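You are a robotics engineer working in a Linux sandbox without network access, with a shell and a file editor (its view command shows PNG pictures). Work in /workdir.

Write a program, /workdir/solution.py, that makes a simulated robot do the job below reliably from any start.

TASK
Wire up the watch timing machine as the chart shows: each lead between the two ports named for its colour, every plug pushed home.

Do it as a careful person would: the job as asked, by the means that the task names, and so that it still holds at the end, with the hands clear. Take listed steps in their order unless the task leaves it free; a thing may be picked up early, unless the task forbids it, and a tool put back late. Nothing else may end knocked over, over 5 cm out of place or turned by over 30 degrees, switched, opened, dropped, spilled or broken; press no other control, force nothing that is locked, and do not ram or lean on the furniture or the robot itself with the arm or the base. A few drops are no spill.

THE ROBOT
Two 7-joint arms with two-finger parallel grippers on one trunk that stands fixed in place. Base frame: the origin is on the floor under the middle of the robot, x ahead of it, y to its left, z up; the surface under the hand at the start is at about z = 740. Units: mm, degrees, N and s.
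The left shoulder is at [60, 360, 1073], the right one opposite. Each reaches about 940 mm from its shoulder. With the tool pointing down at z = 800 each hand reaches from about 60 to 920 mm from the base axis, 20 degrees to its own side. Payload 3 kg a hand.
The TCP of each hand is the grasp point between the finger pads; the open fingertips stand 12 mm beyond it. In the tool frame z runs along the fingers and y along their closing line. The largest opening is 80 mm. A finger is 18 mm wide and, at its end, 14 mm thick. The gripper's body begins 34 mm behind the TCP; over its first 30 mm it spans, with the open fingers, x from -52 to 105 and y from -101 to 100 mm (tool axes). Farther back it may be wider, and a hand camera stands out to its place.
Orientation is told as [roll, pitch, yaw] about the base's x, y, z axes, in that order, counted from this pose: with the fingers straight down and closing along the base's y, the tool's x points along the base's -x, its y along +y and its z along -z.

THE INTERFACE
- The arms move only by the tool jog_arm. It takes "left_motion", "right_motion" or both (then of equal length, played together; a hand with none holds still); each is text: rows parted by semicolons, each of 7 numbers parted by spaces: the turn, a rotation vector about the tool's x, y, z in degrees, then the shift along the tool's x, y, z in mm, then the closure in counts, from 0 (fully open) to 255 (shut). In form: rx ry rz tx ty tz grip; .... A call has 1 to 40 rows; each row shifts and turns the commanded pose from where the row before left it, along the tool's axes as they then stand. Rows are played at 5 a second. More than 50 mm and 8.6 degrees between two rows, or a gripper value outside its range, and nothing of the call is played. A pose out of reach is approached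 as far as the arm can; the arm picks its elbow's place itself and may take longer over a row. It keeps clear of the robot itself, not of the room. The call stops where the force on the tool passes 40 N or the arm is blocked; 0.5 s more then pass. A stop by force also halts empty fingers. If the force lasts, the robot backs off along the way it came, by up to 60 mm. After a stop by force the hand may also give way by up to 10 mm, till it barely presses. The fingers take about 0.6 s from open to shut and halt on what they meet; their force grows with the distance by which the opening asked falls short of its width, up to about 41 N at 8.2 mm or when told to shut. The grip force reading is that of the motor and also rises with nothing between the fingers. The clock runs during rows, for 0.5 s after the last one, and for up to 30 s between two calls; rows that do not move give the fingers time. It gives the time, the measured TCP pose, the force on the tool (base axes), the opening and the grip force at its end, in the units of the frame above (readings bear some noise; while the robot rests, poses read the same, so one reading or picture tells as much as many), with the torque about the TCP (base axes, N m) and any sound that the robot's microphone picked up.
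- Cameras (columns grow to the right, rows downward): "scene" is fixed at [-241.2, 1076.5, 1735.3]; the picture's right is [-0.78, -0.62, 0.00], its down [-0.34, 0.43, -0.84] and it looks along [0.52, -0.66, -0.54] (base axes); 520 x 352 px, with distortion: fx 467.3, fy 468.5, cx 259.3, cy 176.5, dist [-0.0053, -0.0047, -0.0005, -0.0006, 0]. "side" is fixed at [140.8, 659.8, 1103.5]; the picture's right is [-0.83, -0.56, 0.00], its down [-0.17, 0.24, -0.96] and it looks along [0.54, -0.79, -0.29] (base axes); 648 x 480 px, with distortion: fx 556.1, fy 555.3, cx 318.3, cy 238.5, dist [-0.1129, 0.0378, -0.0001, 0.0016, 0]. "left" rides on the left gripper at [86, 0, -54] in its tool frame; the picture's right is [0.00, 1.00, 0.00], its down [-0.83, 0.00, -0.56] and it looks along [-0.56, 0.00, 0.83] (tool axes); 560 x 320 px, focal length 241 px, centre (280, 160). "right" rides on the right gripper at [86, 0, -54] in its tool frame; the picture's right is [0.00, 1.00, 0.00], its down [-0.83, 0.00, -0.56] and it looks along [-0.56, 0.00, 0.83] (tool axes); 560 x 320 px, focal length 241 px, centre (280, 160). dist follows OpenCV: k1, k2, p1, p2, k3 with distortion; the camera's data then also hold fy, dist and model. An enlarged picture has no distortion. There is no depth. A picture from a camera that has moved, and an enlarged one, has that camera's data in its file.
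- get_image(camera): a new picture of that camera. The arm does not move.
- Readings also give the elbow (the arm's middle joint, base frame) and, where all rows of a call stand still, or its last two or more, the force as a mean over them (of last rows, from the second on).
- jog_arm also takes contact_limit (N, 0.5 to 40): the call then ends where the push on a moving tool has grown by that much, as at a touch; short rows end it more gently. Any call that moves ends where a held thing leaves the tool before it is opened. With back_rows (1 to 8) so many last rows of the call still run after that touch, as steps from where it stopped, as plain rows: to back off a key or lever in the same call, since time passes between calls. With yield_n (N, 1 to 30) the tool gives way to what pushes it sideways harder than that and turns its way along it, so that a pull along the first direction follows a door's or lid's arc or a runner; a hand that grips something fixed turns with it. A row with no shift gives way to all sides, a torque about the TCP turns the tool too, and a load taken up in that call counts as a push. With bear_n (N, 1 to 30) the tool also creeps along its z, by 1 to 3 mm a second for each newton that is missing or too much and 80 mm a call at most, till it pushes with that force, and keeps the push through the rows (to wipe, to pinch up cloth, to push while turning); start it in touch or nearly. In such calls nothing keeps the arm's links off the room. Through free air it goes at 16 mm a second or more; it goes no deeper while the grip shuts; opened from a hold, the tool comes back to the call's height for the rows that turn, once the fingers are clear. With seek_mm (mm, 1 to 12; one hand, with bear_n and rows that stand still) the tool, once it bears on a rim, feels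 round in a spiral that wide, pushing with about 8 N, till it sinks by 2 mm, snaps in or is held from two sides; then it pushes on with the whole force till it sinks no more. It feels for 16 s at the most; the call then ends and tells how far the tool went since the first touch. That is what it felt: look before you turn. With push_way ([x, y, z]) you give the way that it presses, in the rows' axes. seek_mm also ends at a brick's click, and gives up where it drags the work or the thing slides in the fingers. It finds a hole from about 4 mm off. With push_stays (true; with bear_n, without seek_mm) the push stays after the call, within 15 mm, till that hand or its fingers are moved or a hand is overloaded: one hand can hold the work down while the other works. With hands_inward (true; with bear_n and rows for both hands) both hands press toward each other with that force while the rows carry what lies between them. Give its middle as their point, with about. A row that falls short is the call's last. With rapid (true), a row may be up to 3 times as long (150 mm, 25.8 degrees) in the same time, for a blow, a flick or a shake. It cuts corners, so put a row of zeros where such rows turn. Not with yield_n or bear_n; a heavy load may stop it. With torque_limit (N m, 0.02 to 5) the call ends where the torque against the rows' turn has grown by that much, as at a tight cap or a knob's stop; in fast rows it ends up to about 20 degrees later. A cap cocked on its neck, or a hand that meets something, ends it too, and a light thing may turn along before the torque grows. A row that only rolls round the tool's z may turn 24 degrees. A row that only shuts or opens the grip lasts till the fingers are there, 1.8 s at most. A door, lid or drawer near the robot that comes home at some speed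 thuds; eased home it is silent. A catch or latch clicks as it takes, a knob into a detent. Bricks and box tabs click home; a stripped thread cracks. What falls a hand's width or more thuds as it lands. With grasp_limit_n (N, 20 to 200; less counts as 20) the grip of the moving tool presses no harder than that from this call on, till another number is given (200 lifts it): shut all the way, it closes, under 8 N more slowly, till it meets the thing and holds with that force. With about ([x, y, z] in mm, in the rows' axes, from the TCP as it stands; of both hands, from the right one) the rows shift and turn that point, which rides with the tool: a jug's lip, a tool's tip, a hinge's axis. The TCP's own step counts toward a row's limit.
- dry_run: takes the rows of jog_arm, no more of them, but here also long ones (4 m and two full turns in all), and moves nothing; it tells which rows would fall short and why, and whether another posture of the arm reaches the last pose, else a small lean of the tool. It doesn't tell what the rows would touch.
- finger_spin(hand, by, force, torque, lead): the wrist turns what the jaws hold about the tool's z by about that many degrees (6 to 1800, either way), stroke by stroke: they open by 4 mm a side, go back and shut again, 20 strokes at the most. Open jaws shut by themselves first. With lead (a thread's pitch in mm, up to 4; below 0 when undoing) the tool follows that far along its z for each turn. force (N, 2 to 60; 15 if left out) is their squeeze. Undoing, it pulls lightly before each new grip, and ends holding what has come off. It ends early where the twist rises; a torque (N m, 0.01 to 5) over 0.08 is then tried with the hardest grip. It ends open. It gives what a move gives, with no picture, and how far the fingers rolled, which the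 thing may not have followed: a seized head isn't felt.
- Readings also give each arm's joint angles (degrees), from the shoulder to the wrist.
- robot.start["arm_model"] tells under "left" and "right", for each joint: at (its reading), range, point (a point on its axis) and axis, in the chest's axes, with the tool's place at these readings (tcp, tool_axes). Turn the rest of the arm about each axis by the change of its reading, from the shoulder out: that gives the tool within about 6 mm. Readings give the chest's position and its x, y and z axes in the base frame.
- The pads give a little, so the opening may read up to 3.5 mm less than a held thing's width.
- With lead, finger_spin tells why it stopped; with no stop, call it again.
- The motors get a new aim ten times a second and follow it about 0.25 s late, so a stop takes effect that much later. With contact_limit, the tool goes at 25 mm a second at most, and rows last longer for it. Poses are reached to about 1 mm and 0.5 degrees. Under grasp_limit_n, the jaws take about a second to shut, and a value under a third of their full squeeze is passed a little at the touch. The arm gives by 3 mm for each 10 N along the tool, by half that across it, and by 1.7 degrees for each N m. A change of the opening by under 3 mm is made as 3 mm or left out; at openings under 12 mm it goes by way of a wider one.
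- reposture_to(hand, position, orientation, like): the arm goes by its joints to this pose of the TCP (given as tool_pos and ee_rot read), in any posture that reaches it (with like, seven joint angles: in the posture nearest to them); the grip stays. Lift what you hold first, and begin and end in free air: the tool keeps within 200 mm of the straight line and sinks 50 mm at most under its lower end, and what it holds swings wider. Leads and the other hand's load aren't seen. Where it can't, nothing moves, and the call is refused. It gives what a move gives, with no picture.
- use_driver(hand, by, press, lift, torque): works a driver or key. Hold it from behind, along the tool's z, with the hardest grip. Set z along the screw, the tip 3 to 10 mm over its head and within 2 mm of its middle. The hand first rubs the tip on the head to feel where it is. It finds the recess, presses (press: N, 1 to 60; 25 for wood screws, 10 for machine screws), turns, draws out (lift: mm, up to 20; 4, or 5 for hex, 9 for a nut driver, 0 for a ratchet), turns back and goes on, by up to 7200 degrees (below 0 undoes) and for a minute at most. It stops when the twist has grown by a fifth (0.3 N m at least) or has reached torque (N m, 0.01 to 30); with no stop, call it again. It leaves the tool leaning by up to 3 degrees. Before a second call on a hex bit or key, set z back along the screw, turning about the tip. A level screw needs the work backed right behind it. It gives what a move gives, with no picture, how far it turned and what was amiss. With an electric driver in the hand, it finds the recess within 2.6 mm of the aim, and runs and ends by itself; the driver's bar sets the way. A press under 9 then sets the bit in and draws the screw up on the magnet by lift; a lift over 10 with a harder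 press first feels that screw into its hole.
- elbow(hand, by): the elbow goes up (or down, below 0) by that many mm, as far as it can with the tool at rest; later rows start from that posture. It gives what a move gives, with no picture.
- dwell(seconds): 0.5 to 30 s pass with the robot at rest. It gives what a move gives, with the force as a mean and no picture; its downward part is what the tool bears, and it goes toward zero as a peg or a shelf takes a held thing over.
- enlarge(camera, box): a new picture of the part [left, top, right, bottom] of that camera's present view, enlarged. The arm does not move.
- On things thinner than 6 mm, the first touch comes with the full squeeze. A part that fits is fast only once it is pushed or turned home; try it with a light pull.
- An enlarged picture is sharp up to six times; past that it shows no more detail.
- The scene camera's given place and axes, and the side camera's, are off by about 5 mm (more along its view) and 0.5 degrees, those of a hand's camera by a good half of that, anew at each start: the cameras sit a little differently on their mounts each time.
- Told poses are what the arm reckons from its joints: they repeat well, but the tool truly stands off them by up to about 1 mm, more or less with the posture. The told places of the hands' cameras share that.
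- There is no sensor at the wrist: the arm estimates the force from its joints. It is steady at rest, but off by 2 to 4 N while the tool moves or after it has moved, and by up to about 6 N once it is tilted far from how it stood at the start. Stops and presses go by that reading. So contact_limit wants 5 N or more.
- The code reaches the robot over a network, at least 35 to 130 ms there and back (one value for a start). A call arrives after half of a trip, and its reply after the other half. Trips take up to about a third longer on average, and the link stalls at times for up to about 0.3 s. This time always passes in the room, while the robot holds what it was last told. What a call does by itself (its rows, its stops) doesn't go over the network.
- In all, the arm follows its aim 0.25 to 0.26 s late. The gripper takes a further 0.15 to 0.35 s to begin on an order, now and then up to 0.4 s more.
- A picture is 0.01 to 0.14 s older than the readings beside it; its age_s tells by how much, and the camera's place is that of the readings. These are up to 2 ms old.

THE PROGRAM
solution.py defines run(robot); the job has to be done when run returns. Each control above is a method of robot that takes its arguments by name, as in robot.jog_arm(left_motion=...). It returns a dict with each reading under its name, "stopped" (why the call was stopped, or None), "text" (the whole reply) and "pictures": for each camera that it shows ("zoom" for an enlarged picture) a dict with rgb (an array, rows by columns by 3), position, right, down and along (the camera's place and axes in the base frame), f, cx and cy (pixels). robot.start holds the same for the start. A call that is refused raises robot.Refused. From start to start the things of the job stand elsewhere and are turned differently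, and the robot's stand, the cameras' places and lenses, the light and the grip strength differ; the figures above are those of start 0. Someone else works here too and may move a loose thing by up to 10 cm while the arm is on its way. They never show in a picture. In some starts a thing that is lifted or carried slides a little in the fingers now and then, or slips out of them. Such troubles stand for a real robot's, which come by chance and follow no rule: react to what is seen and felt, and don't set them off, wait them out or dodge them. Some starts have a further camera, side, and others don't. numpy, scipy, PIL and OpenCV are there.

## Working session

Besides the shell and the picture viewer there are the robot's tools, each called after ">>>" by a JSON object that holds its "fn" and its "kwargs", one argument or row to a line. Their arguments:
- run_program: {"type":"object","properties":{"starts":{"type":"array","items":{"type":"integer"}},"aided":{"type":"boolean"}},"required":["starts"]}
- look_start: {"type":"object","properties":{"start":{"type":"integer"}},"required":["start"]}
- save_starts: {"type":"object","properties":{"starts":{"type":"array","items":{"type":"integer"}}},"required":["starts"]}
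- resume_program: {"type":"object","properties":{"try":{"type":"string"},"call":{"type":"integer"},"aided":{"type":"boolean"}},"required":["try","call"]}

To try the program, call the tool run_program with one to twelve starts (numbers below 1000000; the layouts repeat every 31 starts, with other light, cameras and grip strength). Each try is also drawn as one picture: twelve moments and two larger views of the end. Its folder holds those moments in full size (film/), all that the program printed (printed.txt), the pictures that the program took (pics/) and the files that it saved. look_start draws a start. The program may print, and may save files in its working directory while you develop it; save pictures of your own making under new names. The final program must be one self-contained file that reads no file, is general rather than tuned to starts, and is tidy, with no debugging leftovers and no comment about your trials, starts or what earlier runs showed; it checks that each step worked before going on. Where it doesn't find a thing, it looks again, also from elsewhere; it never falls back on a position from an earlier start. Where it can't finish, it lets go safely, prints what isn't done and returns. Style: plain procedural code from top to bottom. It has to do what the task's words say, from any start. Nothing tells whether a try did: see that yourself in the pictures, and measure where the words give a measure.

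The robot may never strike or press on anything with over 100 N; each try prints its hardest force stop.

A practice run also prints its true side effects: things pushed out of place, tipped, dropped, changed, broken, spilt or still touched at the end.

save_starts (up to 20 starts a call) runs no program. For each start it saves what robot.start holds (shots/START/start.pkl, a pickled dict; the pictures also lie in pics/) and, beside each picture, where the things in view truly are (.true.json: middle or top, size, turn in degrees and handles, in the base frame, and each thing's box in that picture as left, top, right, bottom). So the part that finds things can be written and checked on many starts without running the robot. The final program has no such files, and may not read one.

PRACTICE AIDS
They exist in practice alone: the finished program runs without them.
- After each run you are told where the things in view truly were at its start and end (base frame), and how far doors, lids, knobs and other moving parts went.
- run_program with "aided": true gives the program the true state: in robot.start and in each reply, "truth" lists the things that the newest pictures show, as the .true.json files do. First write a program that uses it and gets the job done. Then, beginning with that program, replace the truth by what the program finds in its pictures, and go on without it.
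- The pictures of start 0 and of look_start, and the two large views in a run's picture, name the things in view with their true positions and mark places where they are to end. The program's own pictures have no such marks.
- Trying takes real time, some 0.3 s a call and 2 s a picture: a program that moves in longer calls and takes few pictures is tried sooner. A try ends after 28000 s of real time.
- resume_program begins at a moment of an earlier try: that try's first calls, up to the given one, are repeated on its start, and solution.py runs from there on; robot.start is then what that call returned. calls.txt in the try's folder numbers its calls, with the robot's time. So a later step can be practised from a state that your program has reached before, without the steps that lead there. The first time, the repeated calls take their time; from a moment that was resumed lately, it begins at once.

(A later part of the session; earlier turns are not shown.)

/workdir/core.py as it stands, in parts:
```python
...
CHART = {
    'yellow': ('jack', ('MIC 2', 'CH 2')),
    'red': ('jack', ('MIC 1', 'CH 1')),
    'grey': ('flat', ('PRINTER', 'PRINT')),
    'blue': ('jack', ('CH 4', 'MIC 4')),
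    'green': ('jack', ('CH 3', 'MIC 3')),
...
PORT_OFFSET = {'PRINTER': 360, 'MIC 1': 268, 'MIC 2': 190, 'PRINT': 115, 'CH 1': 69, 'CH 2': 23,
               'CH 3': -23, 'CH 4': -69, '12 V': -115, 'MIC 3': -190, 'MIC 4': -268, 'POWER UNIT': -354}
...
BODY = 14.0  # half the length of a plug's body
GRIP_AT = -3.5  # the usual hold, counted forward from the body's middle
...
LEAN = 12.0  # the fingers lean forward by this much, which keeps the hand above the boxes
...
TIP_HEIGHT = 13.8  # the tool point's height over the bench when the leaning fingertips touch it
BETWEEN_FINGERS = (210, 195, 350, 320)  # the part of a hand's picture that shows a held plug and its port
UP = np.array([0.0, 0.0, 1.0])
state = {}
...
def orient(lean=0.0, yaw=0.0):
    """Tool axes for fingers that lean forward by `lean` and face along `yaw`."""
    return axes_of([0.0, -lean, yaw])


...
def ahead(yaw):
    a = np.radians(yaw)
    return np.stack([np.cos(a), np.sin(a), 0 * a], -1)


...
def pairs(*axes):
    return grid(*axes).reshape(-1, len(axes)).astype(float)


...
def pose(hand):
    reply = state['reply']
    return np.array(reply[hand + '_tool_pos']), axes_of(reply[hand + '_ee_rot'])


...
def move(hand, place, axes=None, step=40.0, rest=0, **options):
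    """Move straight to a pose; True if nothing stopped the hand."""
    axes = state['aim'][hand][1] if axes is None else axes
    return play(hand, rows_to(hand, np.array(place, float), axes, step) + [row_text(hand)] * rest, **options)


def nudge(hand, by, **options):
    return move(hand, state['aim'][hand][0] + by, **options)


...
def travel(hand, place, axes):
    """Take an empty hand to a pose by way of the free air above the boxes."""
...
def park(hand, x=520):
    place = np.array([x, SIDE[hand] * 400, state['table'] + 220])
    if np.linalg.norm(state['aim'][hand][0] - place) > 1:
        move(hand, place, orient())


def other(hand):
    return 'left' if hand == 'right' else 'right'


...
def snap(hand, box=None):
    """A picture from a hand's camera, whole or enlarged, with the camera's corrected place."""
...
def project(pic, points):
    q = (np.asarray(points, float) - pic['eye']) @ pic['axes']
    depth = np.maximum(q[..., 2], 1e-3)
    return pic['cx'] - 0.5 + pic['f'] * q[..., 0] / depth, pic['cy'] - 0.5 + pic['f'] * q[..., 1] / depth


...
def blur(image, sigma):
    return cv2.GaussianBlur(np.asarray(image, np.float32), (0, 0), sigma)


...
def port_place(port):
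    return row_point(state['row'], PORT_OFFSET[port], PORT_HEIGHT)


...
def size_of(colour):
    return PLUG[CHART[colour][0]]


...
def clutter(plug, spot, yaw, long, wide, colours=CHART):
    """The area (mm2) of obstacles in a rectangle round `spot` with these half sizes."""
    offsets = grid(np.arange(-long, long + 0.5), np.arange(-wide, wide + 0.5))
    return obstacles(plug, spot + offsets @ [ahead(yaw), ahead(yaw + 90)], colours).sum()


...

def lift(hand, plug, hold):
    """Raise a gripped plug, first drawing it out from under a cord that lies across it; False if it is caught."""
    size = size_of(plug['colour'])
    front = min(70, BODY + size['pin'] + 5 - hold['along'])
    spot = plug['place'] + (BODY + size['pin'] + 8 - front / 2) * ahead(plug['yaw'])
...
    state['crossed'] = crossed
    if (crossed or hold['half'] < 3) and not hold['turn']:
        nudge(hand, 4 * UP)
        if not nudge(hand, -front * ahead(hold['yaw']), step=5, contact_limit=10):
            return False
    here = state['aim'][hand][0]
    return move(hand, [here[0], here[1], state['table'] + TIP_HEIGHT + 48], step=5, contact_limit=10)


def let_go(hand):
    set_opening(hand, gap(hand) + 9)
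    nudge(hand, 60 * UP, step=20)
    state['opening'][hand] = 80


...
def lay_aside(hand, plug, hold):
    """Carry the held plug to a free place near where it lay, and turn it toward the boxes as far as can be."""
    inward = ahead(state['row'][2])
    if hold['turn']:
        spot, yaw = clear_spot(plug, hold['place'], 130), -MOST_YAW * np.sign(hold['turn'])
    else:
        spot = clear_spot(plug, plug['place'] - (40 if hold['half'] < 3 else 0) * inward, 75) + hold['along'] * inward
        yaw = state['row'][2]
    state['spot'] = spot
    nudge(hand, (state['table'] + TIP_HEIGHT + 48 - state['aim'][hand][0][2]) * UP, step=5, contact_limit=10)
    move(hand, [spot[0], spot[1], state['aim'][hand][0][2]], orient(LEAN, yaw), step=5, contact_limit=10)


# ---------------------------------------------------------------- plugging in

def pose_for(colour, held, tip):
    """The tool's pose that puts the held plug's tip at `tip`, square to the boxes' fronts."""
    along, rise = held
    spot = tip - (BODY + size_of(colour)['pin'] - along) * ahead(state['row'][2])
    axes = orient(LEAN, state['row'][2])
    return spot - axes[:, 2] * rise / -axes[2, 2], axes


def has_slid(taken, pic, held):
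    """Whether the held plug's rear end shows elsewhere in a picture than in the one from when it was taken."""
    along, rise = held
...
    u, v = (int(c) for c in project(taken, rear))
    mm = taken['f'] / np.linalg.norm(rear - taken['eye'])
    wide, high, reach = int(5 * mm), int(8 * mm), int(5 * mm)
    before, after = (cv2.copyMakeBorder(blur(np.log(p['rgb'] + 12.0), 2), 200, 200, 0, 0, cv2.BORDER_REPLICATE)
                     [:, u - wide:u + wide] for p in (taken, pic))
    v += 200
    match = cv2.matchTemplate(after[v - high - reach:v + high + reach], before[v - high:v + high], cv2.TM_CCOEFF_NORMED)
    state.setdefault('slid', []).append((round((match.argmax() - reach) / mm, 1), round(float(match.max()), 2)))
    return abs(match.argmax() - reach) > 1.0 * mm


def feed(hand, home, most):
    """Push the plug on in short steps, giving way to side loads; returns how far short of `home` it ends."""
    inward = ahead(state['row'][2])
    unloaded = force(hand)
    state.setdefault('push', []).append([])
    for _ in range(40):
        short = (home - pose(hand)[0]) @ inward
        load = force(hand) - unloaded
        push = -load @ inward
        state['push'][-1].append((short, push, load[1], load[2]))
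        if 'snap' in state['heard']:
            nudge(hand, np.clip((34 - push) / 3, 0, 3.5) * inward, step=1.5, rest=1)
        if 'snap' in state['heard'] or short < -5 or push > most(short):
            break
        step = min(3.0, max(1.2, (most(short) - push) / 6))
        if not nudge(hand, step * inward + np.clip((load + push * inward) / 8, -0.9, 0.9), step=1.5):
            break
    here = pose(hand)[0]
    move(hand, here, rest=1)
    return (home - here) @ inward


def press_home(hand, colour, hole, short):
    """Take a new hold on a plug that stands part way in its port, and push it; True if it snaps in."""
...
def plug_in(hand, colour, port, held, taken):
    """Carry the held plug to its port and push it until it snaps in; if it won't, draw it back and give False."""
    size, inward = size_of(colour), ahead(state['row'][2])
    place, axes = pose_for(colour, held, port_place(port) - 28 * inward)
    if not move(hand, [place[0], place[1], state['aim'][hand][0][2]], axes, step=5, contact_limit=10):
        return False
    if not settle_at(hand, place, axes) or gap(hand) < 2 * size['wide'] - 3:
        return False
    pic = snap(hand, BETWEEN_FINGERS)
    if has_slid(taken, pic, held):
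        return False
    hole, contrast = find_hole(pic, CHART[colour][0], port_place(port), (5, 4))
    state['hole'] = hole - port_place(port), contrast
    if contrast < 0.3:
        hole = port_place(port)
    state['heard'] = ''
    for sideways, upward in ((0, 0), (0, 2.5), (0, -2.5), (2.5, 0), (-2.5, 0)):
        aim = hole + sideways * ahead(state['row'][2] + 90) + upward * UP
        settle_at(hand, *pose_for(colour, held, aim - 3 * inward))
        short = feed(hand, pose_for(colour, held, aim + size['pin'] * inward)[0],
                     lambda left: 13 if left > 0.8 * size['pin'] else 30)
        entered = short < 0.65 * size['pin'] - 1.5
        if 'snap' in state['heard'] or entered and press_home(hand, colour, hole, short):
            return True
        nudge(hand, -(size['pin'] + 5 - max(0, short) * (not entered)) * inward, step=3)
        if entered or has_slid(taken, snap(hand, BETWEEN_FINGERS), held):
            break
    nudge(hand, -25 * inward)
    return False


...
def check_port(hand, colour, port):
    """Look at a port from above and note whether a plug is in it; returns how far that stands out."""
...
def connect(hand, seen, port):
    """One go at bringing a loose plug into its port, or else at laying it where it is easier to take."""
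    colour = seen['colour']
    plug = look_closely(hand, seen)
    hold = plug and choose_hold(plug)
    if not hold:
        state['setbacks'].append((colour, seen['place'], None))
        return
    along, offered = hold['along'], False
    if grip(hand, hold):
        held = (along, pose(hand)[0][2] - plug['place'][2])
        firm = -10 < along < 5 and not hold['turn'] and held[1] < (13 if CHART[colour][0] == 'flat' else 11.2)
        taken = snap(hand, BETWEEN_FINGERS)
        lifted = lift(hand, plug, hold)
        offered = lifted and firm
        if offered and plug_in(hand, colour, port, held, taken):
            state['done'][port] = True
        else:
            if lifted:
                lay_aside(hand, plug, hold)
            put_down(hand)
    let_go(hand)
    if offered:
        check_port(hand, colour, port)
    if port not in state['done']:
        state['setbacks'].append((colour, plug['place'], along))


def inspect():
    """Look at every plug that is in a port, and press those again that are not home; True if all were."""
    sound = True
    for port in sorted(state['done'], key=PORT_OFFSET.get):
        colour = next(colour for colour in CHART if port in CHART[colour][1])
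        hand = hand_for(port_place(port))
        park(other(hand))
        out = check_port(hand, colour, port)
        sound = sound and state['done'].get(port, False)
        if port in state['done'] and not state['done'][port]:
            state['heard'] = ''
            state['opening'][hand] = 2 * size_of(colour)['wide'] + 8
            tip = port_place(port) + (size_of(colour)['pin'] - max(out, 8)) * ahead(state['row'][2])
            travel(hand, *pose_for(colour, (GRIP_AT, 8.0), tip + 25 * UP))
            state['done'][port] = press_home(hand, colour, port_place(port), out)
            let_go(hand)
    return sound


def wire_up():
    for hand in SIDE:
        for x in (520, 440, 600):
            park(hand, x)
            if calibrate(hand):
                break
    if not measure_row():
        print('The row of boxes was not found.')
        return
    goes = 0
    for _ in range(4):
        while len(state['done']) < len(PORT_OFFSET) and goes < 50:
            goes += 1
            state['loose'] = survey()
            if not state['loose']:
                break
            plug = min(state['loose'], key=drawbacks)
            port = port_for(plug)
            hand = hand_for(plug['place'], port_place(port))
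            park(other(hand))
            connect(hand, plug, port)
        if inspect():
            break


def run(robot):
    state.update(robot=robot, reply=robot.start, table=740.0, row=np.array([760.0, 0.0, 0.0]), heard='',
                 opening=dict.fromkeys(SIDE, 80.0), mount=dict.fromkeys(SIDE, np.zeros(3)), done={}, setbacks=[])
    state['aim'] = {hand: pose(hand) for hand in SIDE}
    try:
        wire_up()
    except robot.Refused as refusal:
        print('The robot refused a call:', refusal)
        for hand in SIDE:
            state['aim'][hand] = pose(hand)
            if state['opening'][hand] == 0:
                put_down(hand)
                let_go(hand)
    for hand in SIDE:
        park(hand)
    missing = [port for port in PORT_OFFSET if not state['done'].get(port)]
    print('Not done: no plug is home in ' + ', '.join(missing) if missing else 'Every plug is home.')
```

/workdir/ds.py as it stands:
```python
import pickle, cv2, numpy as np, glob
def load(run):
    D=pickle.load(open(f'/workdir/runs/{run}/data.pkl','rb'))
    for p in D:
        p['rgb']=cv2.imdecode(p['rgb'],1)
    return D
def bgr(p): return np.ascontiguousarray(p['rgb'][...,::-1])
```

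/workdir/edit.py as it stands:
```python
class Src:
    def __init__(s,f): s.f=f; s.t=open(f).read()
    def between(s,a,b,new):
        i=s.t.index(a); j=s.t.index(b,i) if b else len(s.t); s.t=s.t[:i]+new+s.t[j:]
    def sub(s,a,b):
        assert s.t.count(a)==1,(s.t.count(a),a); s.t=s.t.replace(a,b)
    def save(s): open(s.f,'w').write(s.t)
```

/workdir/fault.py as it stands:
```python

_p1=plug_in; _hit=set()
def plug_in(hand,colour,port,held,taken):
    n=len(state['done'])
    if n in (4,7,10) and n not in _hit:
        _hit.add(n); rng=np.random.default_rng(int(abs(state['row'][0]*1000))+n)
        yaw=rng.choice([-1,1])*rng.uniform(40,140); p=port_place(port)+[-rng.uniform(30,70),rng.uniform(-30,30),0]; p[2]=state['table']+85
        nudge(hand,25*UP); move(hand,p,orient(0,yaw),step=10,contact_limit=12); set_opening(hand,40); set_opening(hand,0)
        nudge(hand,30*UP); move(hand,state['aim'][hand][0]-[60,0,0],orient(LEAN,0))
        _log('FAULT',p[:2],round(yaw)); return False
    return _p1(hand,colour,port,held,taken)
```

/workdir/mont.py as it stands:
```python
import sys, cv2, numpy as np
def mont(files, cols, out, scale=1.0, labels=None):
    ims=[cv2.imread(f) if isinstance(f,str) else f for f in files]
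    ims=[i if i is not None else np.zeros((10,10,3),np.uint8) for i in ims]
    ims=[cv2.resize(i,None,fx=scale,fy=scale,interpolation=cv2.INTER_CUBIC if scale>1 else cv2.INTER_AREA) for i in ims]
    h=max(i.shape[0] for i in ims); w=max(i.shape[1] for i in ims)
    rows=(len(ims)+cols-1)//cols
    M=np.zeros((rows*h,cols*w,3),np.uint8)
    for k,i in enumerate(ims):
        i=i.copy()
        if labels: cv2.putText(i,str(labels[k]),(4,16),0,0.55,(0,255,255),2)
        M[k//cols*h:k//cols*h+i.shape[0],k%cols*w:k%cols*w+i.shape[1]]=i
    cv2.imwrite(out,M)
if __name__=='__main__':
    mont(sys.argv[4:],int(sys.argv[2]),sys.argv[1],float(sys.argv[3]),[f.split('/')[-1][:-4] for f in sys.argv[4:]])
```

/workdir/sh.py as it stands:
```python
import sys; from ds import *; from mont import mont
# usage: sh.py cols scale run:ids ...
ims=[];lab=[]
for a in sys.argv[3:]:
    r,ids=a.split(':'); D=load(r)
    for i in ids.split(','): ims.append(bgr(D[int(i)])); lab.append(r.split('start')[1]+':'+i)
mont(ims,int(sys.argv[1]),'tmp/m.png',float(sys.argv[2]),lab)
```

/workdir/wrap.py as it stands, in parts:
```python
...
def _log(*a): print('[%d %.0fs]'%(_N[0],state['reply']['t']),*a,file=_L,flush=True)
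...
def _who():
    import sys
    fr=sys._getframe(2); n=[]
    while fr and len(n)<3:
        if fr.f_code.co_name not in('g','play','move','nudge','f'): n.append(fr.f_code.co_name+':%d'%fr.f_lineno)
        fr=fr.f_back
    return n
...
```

View /workdir/tmp/m.png

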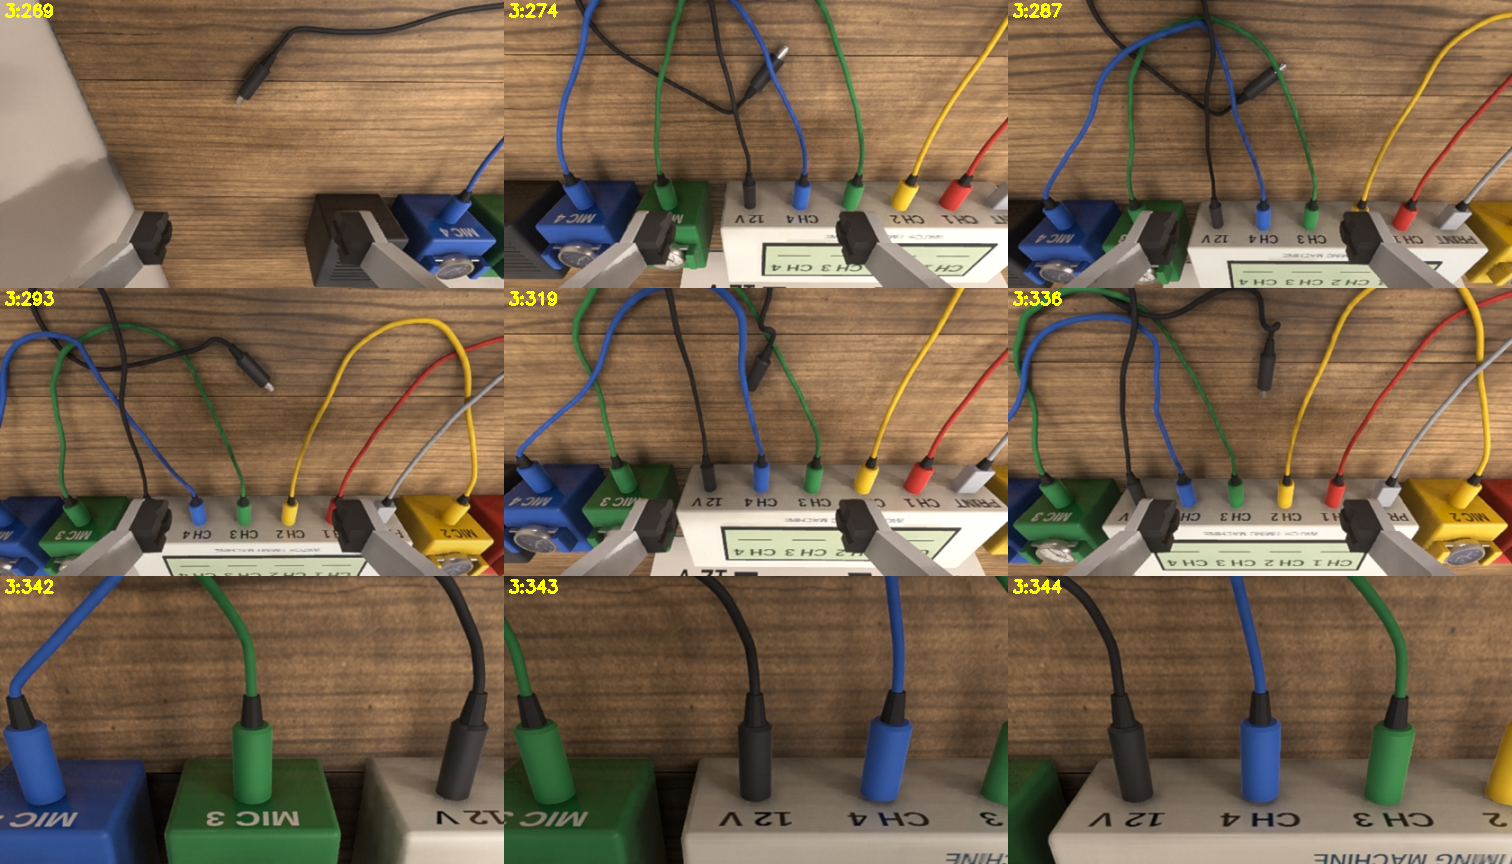

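```bash
cd /workdir && grep -m1 "seat CH 4" runs/021_start3/log.txt; python3 - <<'EOF'
from ds import *
from mont import mont
D=load('021_start3'); ims=[];lab=[]
for i in (101,102,128,129,215,216,162,163,171,172,188,189):
    im=bgr(D[i])[:, 130:430].astype(np.float32); im=(255*(im/255)**0.6).astype(np.uint8); ims.append(im); lab.append(str(i))
print(D[101]['rgb'].shape)
cv2.imwrite('tmp/m.png',cv2.resize(np.vstack([np.hstack(ims[:6]),np.hstack(ims[6:])]),None,fx=.72,fy=.72))
EOF
```

```text
[331 447s] seat CH 4 [-1.38, 1.0, 0.04] pic 62
(320, 560, 3)
```

View /workdir/tmp/m.png

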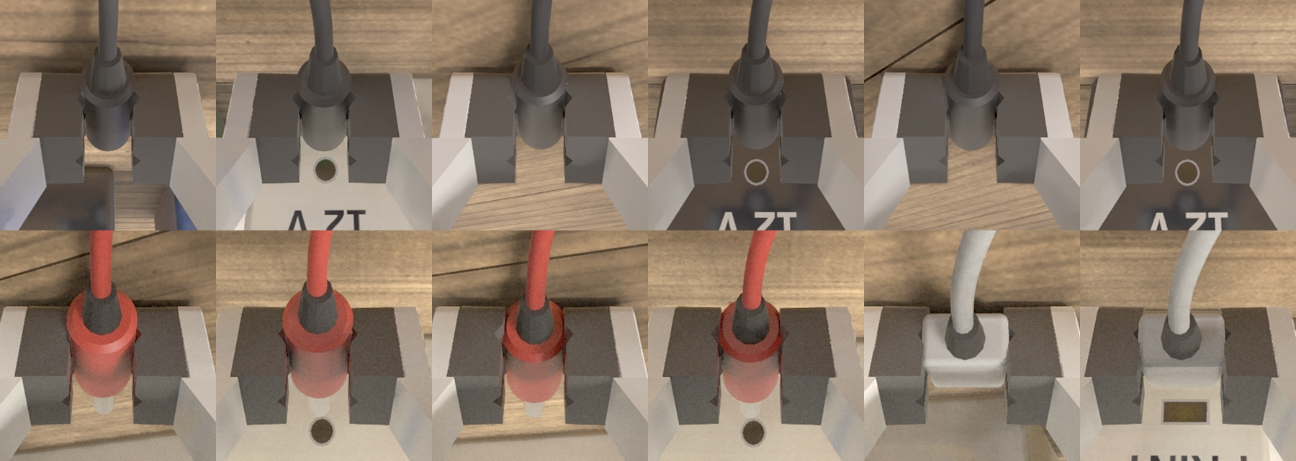

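```bash
cd /workdir && cat > ev_slid.py <<'EOF'
import sys,re,glob,pickle,os
from ds import *
import core as C
if not os.path.exists('tmp/pairs.pkl') or len(sys.argv)>1:
    P=[]
    for d in sorted(glob.glob('runs/02[1-9]_start*')):
        if not os.path.exists(d+'/data.pkl'): continue
        run=d[5:]; D=load(run); T=open(d+'/log.txt').read()
        for m in re.finditer(r'grip True along (\S+).*\n(?:(?!.*===).*\n)*?.*plug_in .*rise (\S+) .*pic (\d+)',T):
            j=int(m.group(3)); i=max(k for k in range(j+1) if D[k]['tag']=='connect')
            t=re.search(r'inhand \(array\(\[[^\]]*\]\), \S+, (\d+)',m.group(0))
            if i+1<=j: P.append((run,i,D[i]['job']['colour'],(float(m.group(1)),float(m.group(2))),D[i],D[i+1],t and int(t.group(1))))
    pickle.dump(P,open('tmp/pairs.pkl','wb'))
P=pickle.load(open('tmp/pairs.pkl','rb'))
def edges(pic,sig,eps):
    l=C.blur(np.log(pic['rgb']+12.0),sig); gx,gy=(cv2.Sobel(l,-1,*d)/8 for d in((1,0),(0,1)))
    g=((gx+1j*gy)**2).sum(2); g=g/(np.abs(g)+eps**2)
    return np.dstack([g.real,g.imag]).astype(np.float32)
def curve(a,b,held,sig,eps,W,H0,H1):
    along,rise=held
    rear=a['tcp']+a['tool']@C.orient(C.LEAN).T@[rise*np.tan(np.radians(C.LEAN))-C.BODY-along,0,-rise]
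    u,v=(int(c) for c in C.project(a,rear)); mm=a['f']/np.linalg.norm(rear-a['eye'])
    w,h0,h1,r=int(W*mm),int(H0*mm),int(H1*mm),int(4*mm)
    A,B=(edges(p,sig,eps)[:,u-w:u+w] for p in(a,b))
    m=cv2.matchTemplate(B[v-h0-r:v+h1+r],A[v-h0:v+h1],cv2.TM_CCOEFF_NORMED)[:,0]
    return (np.arange(len(m))-r)/mm,m
for par in [(1.5,.02,4,8,8),(1.5,.01,4,8,8),(1.5,.02,5,9,9),(1.5,.04,5,9,9),(2,.02,5,9,9),(1.2,.03,5,9,9)]:
    R=[]
    for run,i,c,held,a,b,t in P:
        s,m=curve(a,b,held,*par); R.append((run,i,c,s[m.argmax()],m[abs(s)<.9].max(),m[abs(s)>1.6].max(),t))
    print(par,len(R),'maxshift %.1f'%max(abs(r[3]) for r in R),'n>1:',sum(abs(r[3])>1 for r in R),'zero min %.2f med %.2f'%(min(r[4] for r in R),np.median([r[4] for r in R])),'off max %.2f'%max(r[5] for r in R),'margin min %.2f'%min(r[4]-r[5] for r in R))
    print('   ',[(r[0][4:],r[1],r[2],round(float(r[3]),1),r[6]) for r in R if abs(r[3])>.6][:6])
EOF
python3 ev_slid.py 1
```

```text
(1.5, 0.02, 4, 8, 8) 65 maxshift 2.2 n>1: 1 zero min 0.28 med 0.69 off max 0.54 margin min -0.01
    [('start18', 25, 'yellow', -0.8, 92), ('start3', 337, 'black', 2.2, None)]
(1.5, 0.01, 4, 8, 8) 65 maxshift 2.2 n>1: 1 zero min 0.26 med 0.58 off max 0.51 margin min -0.02
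    [('start18', 25, 'yellow', -0.8, 92), ('start3', 337, 'black', 2.2, None)]Traceback (most recent call last):
  File "/workdir/ev_slid.py", line 30, in <module>
    s,m=curve(a,b,held,*par); R.append((run,i,c,s[m.argmax()],m[abs(s)<.9].max(),m[abs(s)>1.6].max(),t))
        ~~~~~^^^^^^^^^^^^^^^
  File "/workdir/ev_slid.py", line 25, in curve
    m=cv2.matchTemplate(B[v-h0-r:v+h1+r],A[v-h0:v+h1],cv2.TM_CCOEFF_NORMED)[:,0]
      ~~~~~~~~~~~~~~~~~^^^^^^^^^^^^^^^^^^^^^^^^^^^^^^^^^^^^^^^^^^^^^^^^^^^^
cv2.error: OpenCV(4.12.0) /io/opencv/modules/imgproc/src/templmatch.cpp:587: error: (-215:Assertion failed) corr.rows <= img.rows + templ.rows - 1 && corr.cols <= img.cols + templ.cols - 1 in function 'crossCorr'
```

```bash
cd /workdir && cat > e4.py <<'EOF'
from edit import Src
s=Src('core.py')
s.between("def has_slid(","def feed(",'''def edges_round(pic, middle, size):
    """Which way the edges run in a patch of a picture, whichever side of them is the brighter."""
    patch = cv2.getRectSubPix(np.ascontiguousarray(pic['rgb']), [int(s) for s in size], [float(c) for c in middle])
    down, right = np.gradient(blur(np.log(patch + 12.0), 1.5), axis=(0, 1))
    slope = ((right + 1j * down) ** 2).sum(2)
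    slope /= np.abs(slope) + 4e-4
    return np.dstack([slope.real, slope.imag]).astype(np.float32)


def has_slid(taken, pic, held):
    """Whether the held plug's rear end shows elsewhere in a picture than it did when the plug was taken."""
    along, rise = held
    rear = taken['tcp'] + taken['tool'] @ orient(LEAN).T @ [rise * np.tan(np.radians(LEAN)) - BODY - along, 0, -rise]
    mm = taken['f'] / np.linalg.norm(rear - taken['eye'])
    before = edges_round(taken, project(taken, rear), (8 * mm, 16 * mm))
    after = edges_round(pic, project(taken, rear), (8 * mm, 24 * mm))
    match = cv2.matchTemplate(after, before, cv2.TM_CCOEFF_NORMED)[:, 0]
    in_place = match[np.abs(np.arange(len(match)) - (len(match) - 1) / 2) < 1.2 * mm].max()
    state.setdefault('slid', []).append((round(float(in_place), 2), round(float(match.max()), 2)))
    return in_place < max(0.2, match.max() - 0.03)


''')
s.sub('''    if has_slid(taken, pic, held):
        return False
''','''    wary = state['offers'].count(port) < 3
    if wary and has_slid(taken, pic, held):
        return False
''')
s.sub("if entered or has_slid(taken, snap(hand, BETWEEN_FINGERS), held):","if entered or wary and has_slid(taken, snap(hand, BETWEEN_FINGERS), held):")
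s.sub("    place, axes = pose_for(colour, held, port_place(port) - 28 * inward)\n","    state['offers'].append(port)\n    place, axes = pose_for(colour, held, port_place(port) - 28 * inward)\n")
s.sub("done={}, setbacks=[])","\n                 done={}, seats={}, offers=[], setbacks=[])")
s.sub("np.zeros(3)), \n","np.zeros(3)),\n")
s.sub("    if offered:\n        check_port(hand, colour, port)","    if offered:\n        state['seats'][port] = hand, check_port(hand, colour, port)")
s.between("def inspect():","def wire_up():",'''def inspect():
    """Look at every plug that is in a port, and press those again that are not home; True if all were."""
    sound = True
    for port in sorted(state['done'], key=PORT_OFFSET.get):
        colour = next(colour for colour in CHART if port in CHART[colour][1])
        hand, seat = state['seats'][port]
        park(other(hand))
        out = check_port(hand, colour, port)
        if state['done'].get(port) and out < seat + 0.8:
            continue
        sound = False
        if port in state['done']:
            state['heard'] = ''
            state['opening'][hand] = 2 * size_of(colour)['wide'] + 8
            tip = port_place(port) + (size_of(colour)['pin'] - max(out, 8)) * ahead(state['row'][2])
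            travel(hand, *pose_for(colour, (GRIP_AT, 8.0), tip + 25 * UP))
            state['done'][port] |= press_home(hand, colour, port_place(port), out)
            let_go(hand)
            state['seats'][port] = hand, check_port(hand, colour, port)
    return sound


''')
s.save()
EOF
python3 e4.py; cat > fault2.py <<'EOF'

_l1=lift; _hit=set()
def lift(hand,plug,hold):
    n=len(state['done'])
    if n not in _hit and n%3!=2 and -10<hold['along']<5:
        _hit.add(n); d=[-12,14,0,-20,22,0][n%6]
        p,a=pose(hand); g=p+a[:,2]*7.5; b=orient(LEAN+d,hold['yaw'])
        move(hand,g-b[:,2]*7.5+[0,0,max(d,0)*.12],b,step=1,rest=1); nudge(hand,14*UP); move(hand,p+14*UP,a); _log('FAULT pitch',d)
    return _l1(hand,plug,hold)
EOF
cat core.py wrap.py fault2.py > solution.py; python3 -c "import ast;ast.parse(open('solution.py').read())"; python3 brief.py 021_start18 | grep '40\|LOST' | grep '!' | cut -c1-300
```

```text
@687 black 12 V [650 -229] 27 r 27 q0.72 #119 gT -34 y27 t0.0 2.3 !lift lift crossed False !settle_at40
@710 black 12 V [635 -238] 30 r 30 q0.64 #124 gT -9 y30 t2.7 10.4 !lift lift crossed False !put_down !settle_at40
@733 black 12 V [615 -249] 36 r -162 q0.63 #129 !travel40 gF -3.5 y18R t1.8 5.8 HEARD pop
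```

>>> {"fn": "run_program", "kwargs": {
  "starts": [42,113],
  "aided": true
}}

```text
start 42: the program ran to its end; ended at 929 s after 734 calls; force stops 0; side effects: none; picture: runs/022_start42/film.png
truly, at the start (base frame, mm): grey lead middle [596.0, 361.0, 742.0]; grey plug middle [710.0, 426.0, 745.0], turned -83.0 degrees; grey plug middle [722.0, 323.0, 745.0], turned -83.0 degrees; red lead middle [582.0, 223.0, 742.0]; red plug middle [703.0, 265.0, 747.0], turned -89.0 degrees; red plug middle [704.0, 185.0, 747.0], turned -89.0 degrees; yellow lead middle [540.0, 99.0, 742.0]; yellow plug middle [666.0, 118.0, 747.0], turned -100.0 degrees; yellow plug middle [653.0, 39.0, 747.0], turned -100.0 degrees; green lead middle [579.0, -89.0, 742.0]; green plug middle [690.0, -25.0, 747.0], turned -78.0 degrees; green plug middle [706.0, -103.0, 747.0], turned -78.0 degrees; blue lead middle [563.0, -185.0, 742.0]; blue plug middle [686.0, -146.0, 747.0], turned -88.0 degrees; blue plug middle [681.0, -226.0, 747.0], turned -95.0 degrees; black lead middle [532.0, -294.0, 742.0]
truly, at the end (base frame, mm): grey lead middle [649.0, 241.0, 756.0]; grey plug middle [756.0, 365.0, 774.0], turned -90.0 degrees; grey plug middle [755.0, 120.0, 774.0], turned -90.0 degrees; red lead middle [655.0, 175.0, 756.0]; red plug middle [766.0, 273.0, 774.0], turned -90.0 degrees; red plug middle [766.0, 74.0, 774.0], turned -90.0 degrees; yellow lead middle [651.0, 110.0, 756.0]; yellow plug middle [766.0, 195.0, 774.0], turned -90.0 degrees; yellow plug middle [766.0, 28.0, 774.0], turned -90.0 degrees; green lead middle [651.0, -102.0, 755.0]; green plug middle [766.0, -18.0, 774.0], turned -90.0 degrees; green plug middle [766.0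, -185.0, 774.0], turned -90.0 degrees; blue lead middle [655.0, -161.0, 755.0]; blue plug middle [766.0, -64.0, 774.0], turned -90.0 degrees; blue plug middle [766.0, -263.0, 774.0], turned -90.0 degrees; black lead middle [648.0, -231.0, 756.0]
Every plug is home.

start 113: the program ran to its end; ended at 954 s after 740 calls; force stops 0; side effects: none; picture: runs/022_start113/film.png
truly, at the start (base frame, mm): grey lead middle [497.0, 417.0, 742.0]; grey plug middle [627.0, 429.0, 745.0], turned -108.0 degrees; grey plug middle [596.0, 330.0, 745.0], turned -108.0 degrees; red lead middle [549.0, 211.0, 742.0]; red plug middle [659.0, 278.0, 747.0], turned -75.0 degrees; red plug middle [675.0, 199.0, 747.0], turned -79.0 degrees; yellow lead middle [535.0, 111.0, 742.0]; yellow plug middle [654.0, 150.0, 747.0], turned -87.0 degrees; yellow plug middle [660.0, 73.0, 747.0], turned -95.0 degrees; green lead middle [591.0, 5.0, 742.0]; green plug middle [715.0, 36.0, 747.0], turned -94.0 degrees; green plug middle [709.0, -44.0, 747.0], turned -94.0 degrees; blue lead middle [539.0, -192.0, 744.0]; blue plug middle [635.0, -107.0, 747.0], turned -67.0 degrees; blue plug middle [665.0, -179.0, 747.0], turned -65.0 degrees; black lead middle [542.0, -238.0, 742.0]
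truly, at the end (base frame, mm): grey lead middle [649.0, 292.0, 757.0]; grey plug middle [756.0, 415.0, 774.0], turned -90.0 degrees; grey plug middle [755.0, 170.0, 774.0], turned -90.0 degrees; red lead middle [655.0, 224.0, 756.0]; red plug middle [766.0, 323.0, 774.0], turned -90.0 degrees; red plug middle [766.0, 124.0, 774.0], turned -90.0 degrees; yellow lead middle [651.0, 160.0, 756.0]; yellow plug middle [766.0, 245.0, 774.0], turned -90.0 degrees; yellow plug middle [766.0, 78.0, 774.0], turned -90.0 degrees; green lead middle [651.0, -49.0, 758.0]; green plug middle [766.0, 32.0, 774.0], turned -90.0 degrees; green plug middle [766.0, -135.0, 774.0], turned -90.0 degrees; blue lead middle [656.0, -116.0, 754.0]; blue plug middle [766.0, -14.0, 774.0], turned -90.0 degrees; blue plug middle [766.0, -213.0, 774.0], turned -90.0 degrees; black lead middle [648.0, -180.0, 756.0]
Every plug is home.
```

```bash
cd /workdir && for r in 022_start42 022_start113; do python3 brief.py $r | grep "FAULT\|nosnap\|press" | sed -E 's/ \[[^]]*\] -?[0-9]+ . -?[0-9]+ q\S+ #[0-9]+//; s/ y-?[0-9]+ t\S+ \S+//; s/gap \S+ //; s/ #[0-9]+//' | cut -c1-170; done; python3 brief.py 021_start18 680 830 | cut -c1-200;  python3 sh.py 3 0.9 021_start18:119,124,129
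```

```text
@50 green CH 3 gT -3.5 FAULT pitch -12 SNAP (s28.2 max14) (s28.1 max13) (s-2.9 max21) tilt94 slid [(0.5, 0.5), (0.5, 0.5), (0.48, 0.48)]
@126 yellow CH 2 gT -3.5 FAULT pitch 14 SNAP (s-2.8 max19) tilt89 slid [(0.78, 0.78)]
@218 blue CH 4 gT -3.5 FAULT pitch -20 SNAP tilt99 slid [(0.42, 0.47)] lay empty
@303 red CH 1 gT -3.5 FAULT pitch 22 SNAP (s-1.8 max24) tilt89 slid [(0.74, 0.74)]
@403 grey PRINT gT -3.5 FAULT pitch -12 SNAP (s-2.0 max15) tilt90 slid [(0.75, 0.75)]
@445 grey PRINTER gT -3.5 FAULT pitch 14 SNAP (s1.3 max11) tilt90 slid [(0.73, 0.73)]
@537 blue CH 4 gT 1 FAULT pitch -20 SNAP tilt100 slid [(0.2, 0.44)] lay !put_down empty
@616 black 12 V gT -3.5 FAULT pitch 22 SNAP (s-0.3 max10)  slid [(0.32, 0.32)]
@43 black POWER UNIT gT -3.5 FAULT pitch -12 SNAP (s-0.9 max10)  slid [(0.48, 0.48)]
@85 red MIC 1 gT -3.5 FAULT pitch 14 SNAP (s-1.4 max26) tilt90 slid [(0.66, 0.66)]
@186 yellow MIC 2 gT -3.5 FAULT pitch -20 SNAP tilt98 slid [(0.54, 0.6)] lay empty
@266 green CH 3 gT -3.5 FAULT pitch 22 SNAP (s-1.3 max12) tilt90 slid [(0.71, 0.71)]
@369 yellow MIC 2 gT -9 FAULT pitch -12 x press_home yellow snap SNAP (s7.2 max31) (s1.0 max20) tilt94 slid [(0.57, 0.57)]
@437 red CH 1 gT -3.5 FAULT pitch 14 SNAP (s-2.5 max21) tilt90 slid [(0.69, 0.69)]
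@535 green MIC 3 gT -3.5 FAULT pitch -20 SNAP tilt99 slid [(0.28, 0.53)] lay empty
@621 green MIC 3 gT 1 FAULT pitch 22 SNAP (s1.5 max19) tilt90 slid [(0.63, 0.63)]

@687 black 12 V [650 -229] 27 r 27 q0.72 #119 gT -34 y27 t0.0 2.3 !lift lift crossed False !settle_at40
@710 black 12 V [635 -238] 30 r 30 q0.64 #124 gT -9 y30 t2.7 10.4 !lift lift crossed False !put_down !settle_at40
@733 black 12 V [615 -249] 36 r -162 q0.63 #129 !travel40 gF -3.5 y18R t1.8 5.8 HEARD pop
@762 black 12 V [623 -247] 31 r 29 q0.62 #135 gT -34 y31 t0.0 2.4 x lay
@790 black 12 V [613 -297] 11 r 11 q0.82 #140 gT -3.5 y11 t0.0 10.6 SNAP (s0.6 max12)  gap 10.5 slid [((0.5), 0.67)] #142 empty
```

View /workdir/tmp/m.png

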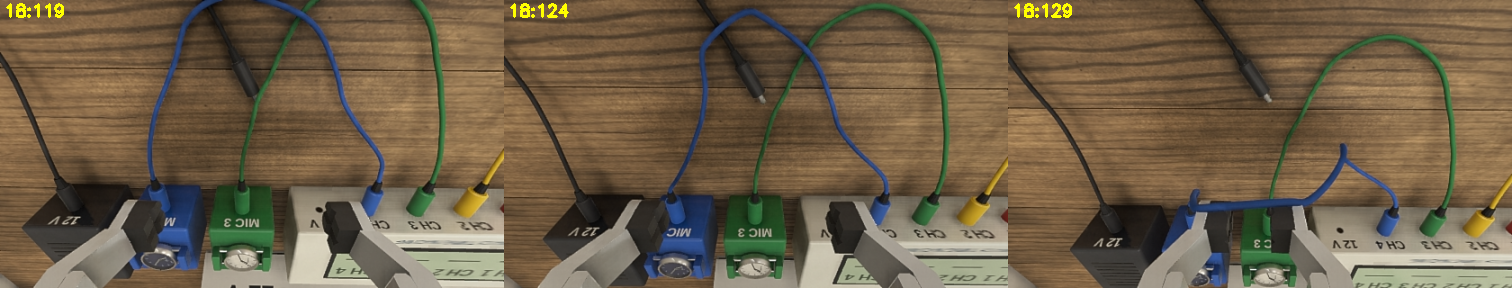

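```bash
cd /workdir && cat > e5.py <<'EOF'
from edit import Src
s=Src('core.py')
s.between("def lift(hand, plug, hold):","def let_go(",'''def tow(hand, place, axes=None):
    """Move a held lead gently; where it catches, go back a little to slacken it and give False."""
    start = state['aim'][hand][0]
    if move(hand, place, axes, step=5, contact_limit=10):
        return True
    back = start - state['aim'][hand][0]
    nudge(hand, back * 30 / max(30, np.linalg.norm(back)), step=5, contact_limit=15)
    return False


def aloft(place):
    """The point at carrying height over a place."""
    return np.array([place[0], place[1], state['table'] + TIP_HEIGHT + 48])


def lift(hand, plug, hold):
    """Raise a gripped plug, first drawing it out from under a cord that lies across it; False if it is caught."""
    size = size_of(plug['colour'])
    front = min(70, BODY + size['pin'] + 5 - hold['along'])
    spot = plug['place'] + (BODY + size['pin'] + 8 - front / 2) * ahead(plug['yaw'])
    crossed = clutter(plug, spot, plug['yaw'], front / 2, size['wide'] + 13) > 25
    state['crossed'] = crossed
    if (crossed or hold['half'] < 3) and not hold['turn']:
        nudge(hand, 4 * UP)
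        tow(hand, state['aim'][hand][0] - front * ahead(hold['yaw']))
    return tow(hand, aloft(state['aim'][hand][0]))


''')
s.between("    nudge(hand, (state['table'] + TIP_HEIGHT + 48","# ---------------------------------------------------------------- plugging in",'''    if tow(hand, aloft(state['aim'][hand][0])):
        tow(hand, aloft(spot), orient(LEAN, yaw))


''')
s.sub("    if not move(hand, [place[0], place[1], state['aim'][hand][0][2]], axes, step=5, contact_limit=10):","    if not tow(hand, aloft(place), axes):")
s.save()
w=Src('wrap.py'); w.sub("not in('g','play','move','nudge','f')","not in('g','play','move','nudge','f','tow')"); w.save()
EOF
python3 e5.py; cat core.py wrap.py fault.py > solution.py; python3 -c "import ast;ast.parse(open('solution.py').read())"
```

```text
(no output)
```

>>> {"fn": "run_program", "kwargs": {
  "starts": [49,34,36,69,43],
  "aided": true
}}

```text
start 49: the program ran to its end; ended at 1225 s after 914 calls; force stops 0; side effects: none; picture: runs/023_start49/film.png
truly, at the start (base frame, mm): grey lead middle [540.0, 269.0, 742.0]; grey plug middle [650.0, 341.0, 745.0], turned -80.0 degrees; grey plug middle [668.0, 239.0, 745.0], turned -80.0 degrees; red lead middle [509.0, 144.0, 742.0]; red plug middle [632.0, 178.0, 747.0], turned -93.0 degrees; red plug middle [628.0, 98.0, 747.0], turned -93.0 degrees; yellow lead middle [536.0, 9.0, 742.0]; yellow plug middle [659.0, 44.0, 747.0], turned -93.0 degrees; yellow plug middle [655.0, -36.0, 747.0], turned -93.0 degrees; green lead middle [573.0, -121.0, 742.0]; green plug middle [696.0, -87.0, 747.0], turned -93.0 degrees; green plug middle [692.0, -166.0, 747.0], turned -93.0 degrees; blue lead middle [573.0, -265.0, 743.0]; blue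 plug middle [690.0, -215.0, 747.0], turned -85.0 degrees; blue plug middle [698.0, -295.0, 747.0], turned -85.0 degrees; black lead middle [516.0, -295.0, 742.0]
truly, at the end (base frame, mm): grey lead middle [651.0, 201.0, 757.0]; grey plug middle [755.0, 315.0, 774.0], turned -90.0 degrees; grey plug middle [755.0, 70.0, 774.0], turned -90.0 degrees; red lead middle [656.0, 122.0, 753.0]; red plug middle [766.0, 223.0, 774.0], turned -90.0 degrees; red plug middle [766.0, 24.0, 774.0], turned -90.0 degrees; yellow lead middle [651.0, 61.0, 756.0]; yellow plug middle [766.0, 145.0, 774.0], turned -90.0 degrees; yellow plug middle [766.0, -22.0, 774.0], turned -90.0 degrees; green lead middle [651.0, -150.0, 755.0]; green plug middle [766.0, -68.0, 774.0], turned -90.0 degrees; green plug middle [766.0, -235.0, 774.0], turned -90.0 degrees; blue lead middle [660.0, -234.0, 758.0]; blue plug middle [766.0, -114.0, 774.0], turned -90.0 degrees; blue plug middle [766.0, -313.0, 774.0], turned -90.0 degrees; black lead middle [648.0, -280.0, 755.0]
Every plug is home.

start 34: the program ran to its end; ended at 1137 s after 808 calls; force stops 0; side effects: none; picture: runs/023_start34/film.png
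truly, at the start (base frame, mm): grey lead middle [577.0, 380.0, 742.0]; grey plug middle [708.0, 377.0, 745.0], turned -115.0 degrees; grey plug middle [665.0, 283.0, 745.0], turned -115.0 degrees; red lead middle [529.0, 150.0, 742.0]; red plug middle [648.0, 199.0, 747.0], turned -86.0 degrees; red plug middle [653.0, 119.0, 747.0], turned -86.0 degrees; yellow lead middle [571.0, 43.0, 742.0]; yellow plug middle [698.0, 51.0, 747.0], turned -105.0 degrees; yellow plug middle [678.0, -26.0, 747.0], turned -105.0 degrees; green lead middle [576.0, -95.0, 742.0]; green plug middle [703.0, -83.0, 747.0], turned -103.0 degrees; green plug middle [685.0, -161.0, 747.0], turned -103.0 degrees; blue lead middle [570.0, -210.0, 742.0]; blue plug middle [697.0, -208.0, 747.0], turned -107.0 degrees; blue plug middle [674.0, -285.0, 747.0], turned -107.0 degrees; black lead middle [587.0, -420.0, 742.0]
truly, at the end (base frame, mm): grey lead middle [650.0, 195.0, 756.0]; grey plug middle [755.0, 315.0, 774.0], turned -90.0 degrees; grey plug middle [755.0, 70.0, 775.0], turned -90.0 degrees; red lead middle [655.0, 118.0, 755.0]; red plug middle [766.0, 223.0, 774.0], turned -90.0 degrees; red plug middle [766.0, 24.0, 774.0], turned -90.0 degrees; yellow lead middle [656.0, 82.0, 755.0]; yellow plug middle [766.0, 145.0, 774.0], turned -90.0 degrees; yellow plug middle [766.0, -22.0, 774.0], turned -90.0 degrees; green lead middle [651.0, -151.0, 756.0]; green plug middle [766.0, -68.0, 774.0], turned -90.0 degrees; green plug middle [766.0, -235.0, 774.0], turned -90.0 degrees; blue lead middle [655.0, -213.0, 756.0]; blue plug middle [766.0, -114.0, 774.0], turned -90.0 degrees; blue plug middle [766.0, -313.0, 774.0], turned -90.0 degrees; black lead middle [651.0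, -288.0, 757.0]
Every plug is home.

start 36: the program ran to its end; ended at 2806 s after 2170 calls; force stops 0; side effects: none; picture: runs/023_start36/film.png
truly, at the start (base frame, mm): grey lead middle [504.0, 311.0, 742.0]; grey plug middle [627.0, 359.0, 745.0], turned -92.0 degrees; grey plug middle [623.0, 255.0, 745.0], turned -92.0 degrees; red lead middle [475.0, 182.0, 742.0]; red plug middle [602.0, 189.0, 747.0], turned -105.0 degrees; red plug middle [581.0, 112.0, 747.0], turned -105.0 degrees; yellow lead middle [593.0, 149.0, 746.0]; yellow plug middle [716.0, 174.0, 747.0], turned -96.0 degrees; yellow plug middle [707.0, 94.0, 747.0], turned -96.0 degrees; green lead middle [585.0, -50.0, 743.0]; green plug middle [684.0, 29.0, 747.0], turned -71.0 degrees; green plug middle [713.0, -44.0, 747.0], turned -70.0 degrees; blue lead middle [562.0, -89.0, 743.0]; blue plug middle [690.0, -111.0, 747.0], turned -112.0 degrees; blue plug middle [648.0, -179.0, 747.0], turned -118.0 degrees; black lead middle [550.0, -315.0, 742.0]
truly, at the end (base frame, mm): grey lead middle [649.0, 293.0, 756.0]; grey plug middle [756.0, 415.0, 774.0], turned -90.0 degrees; grey plug middle [755.0, 170.0, 774.0], turned -90.0 degrees; red lead middle [656.0, 230.0, 757.0]; red plug middle [766.0, 323.0, 774.0], turned -90.0 degrees; red plug middle [766.0, 124.0, 774.0], turned -90.0 degrees; yellow lead middle [652.0, 163.0, 755.0]; yellow plug middle [766.0, 245.0, 774.0], turned -90.0 degrees; yellow plug middle [766.0, 78.0, 774.0], turned -90.0 degrees; green lead middle [644.0, -49.0, 755.0]; green plug middle [766.0, 32.0, 774.0], turned -90.0 degrees; green plug middle [697.0, -145.0, 747.0], turned -97.0 degrees; blue lead middle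 [666.0, -119.0, 756.0]; blue plug middle [766.0, -14.0, 774.0], turned -90.0 degrees; blue plug middle [766.0, -213.0, 774.0], turned -90.0 degrees; black lead middle [636.0, -176.0, 751.0]
Not done: no plug is home in 12 V, MIC 3

start 69: the program ran to its end; ended at 1001 s after 764 calls; force stops 0; side effects: none; picture: runs/023_start69/film.png
truly, at the start (base frame, mm): grey lead middle [501.0, 165.0, 742.0]; grey plug middle [614.0, 231.0, 745.0], turned -82.0 degrees; grey plug middle [628.0, 129.0, 745.0], turned -86.0 degrees; red lead middle [577.0, 140.0, 743.0]; red plug middle [702.0, 174.0, 747.0], turned -93.0 degrees; red plug middle [693.0, 93.0, 747.0], turned -94.0 degrees; yellow lead middle [590.0, 20.0, 742.0]; yellow plug middle [711.0, 60.0, 747.0], turned -90.0 degrees; yellow plug middle [711.0, -20.0, 747.0], turned -90.0 degrees; green lead middle [579.0, -95.0, 742.0]; green plug middle [701.0, -59.0, 747.0], turned -92.0 degrees; green plug middle [699.0, -139.0, 747.0], turned -92.0 degrees; blue lead middle [492.0, -110.0, 744.0]; blue plug middle [620.0, -102.0, 747.0], turned -103.0 degrees; blue plug middle [599.0, -178.0, 747.0], turned -104.0 degrees; black lead middle [545.0, -324.0, 742.0]
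truly, at the end (base frame, mm): grey lead middle [649.0, 193.0, 755.0]; grey plug middle [755.0, 315.0, 774.0], turned -90.0 degrees; grey plug middle [755.0, 70.0, 774.0], turned -90.0 degrees; red lead middle [658.0, 134.0, 757.0]; red plug middle [766.0, 223.0, 774.0], turned -90.0 degrees; red plug middle [766.0, 24.0, 774.0], turned -90.0 degrees; yellow lead middle [651.0, 61.0, 756.0]; yellow plug middle [766.0, 145.0, 774.0], turned -90.0 degrees; yellow plug middle [766.0, -22.0, 774.0], turned -90.0 degrees; green lead middle [651.0, -150.0, 756.0]; green plug middle [766.0, -68.0, 774.0], turned -90.0 degrees; green plug middle [766.0, -235.0, 774.0], turned -90.0 degrees; blue lead middle [655.0, -214.0, 756.0]; blue plug middle [766.0, -114.0, 774.0], turned -90.0 degrees; blue plug middle [766.0, -313.0, 774.0], turned -90.0 degrees; black lead middle [648.0, -281.0, 755.0]
Every plug is home.

start 43: the program ran to its end; ended at 1111 s after 850 calls; force stops 0; side effects: none; picture: runs/023_start43/film.png
truly, at the start (base frame, mm): grey lead middle [588.0, 258.0, 742.0]; grey plug middle [666.0, 363.0, 745.0], turned -60.0 degrees; grey plug middle [718.0, 273.0, 745.0], turned -60.0 degrees; red lead middle [583.0, 114.0, 743.0]; red plug middle [678.0, 200.0, 747.0], turned -66.0 degrees; red plug middle [710.0, 126.0, 747.0], turned -67.0 degrees; yellow lead middle [557.0, 22.0, 742.0]; yellow plug middle [682.0, 45.0, 747.0], turned -95.0 degrees; yellow plug middle [673.0, -34.0, 747.0], turned -99.0 degrees; green lead middle [580.0, -109.0, 742.0]; green plug middle [704.0, -77.0, 747.0], turned -94.0 degrees; green plug middle [699.0, -157.0, 747.0], turned -94.0 degrees; blue lead middle [571.0, -252.0, 742.0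]; blue plug middle [685.0, -194.0, 747.0], turned -81.0 degrees; blue plug middle [697.0, -273.0, 747.0], turned -82.0 degrees; black lead middle [506.0, -309.0, 743.0]
truly, at the end (base frame, mm): grey lead middle [649.0, 193.0, 756.0]; grey plug middle [756.0, 315.0, 774.0], turned -90.0 degrees; grey plug middle [755.0, 70.0, 774.0], turned -90.0 degrees; red lead middle [655.0, 123.0, 757.0]; red plug middle [766.0, 223.0, 774.0], turned -90.0 degrees; red plug middle [766.0, 24.0, 774.0], turned -90.0 degrees; yellow lead middle [655.0, 57.0, 752.0]; yellow plug middle [766.0, 145.0, 774.0], turned -90.0 degrees; yellow plug middle [766.0, -22.0, 774.0], turned -90.0 degrees; green lead middle [654.0, -157.0, 755.0]; green plug middle [766.0, -68.0, 774.0], turned -90.0 degrees; green plug middle [766.0, -235.0, 774.0], turned -90.0 degrees; blue lead middle [655.0, -212.0, 755.0]; blue plug middle [766.0, -114.0, 774.0], turned -90.0 degrees; blue plug middle [766.0, -313.0, 774.0], turned -90.0 degrees; black lead middle [648.0, -283.0, 754.0]
Every plug is home.
```

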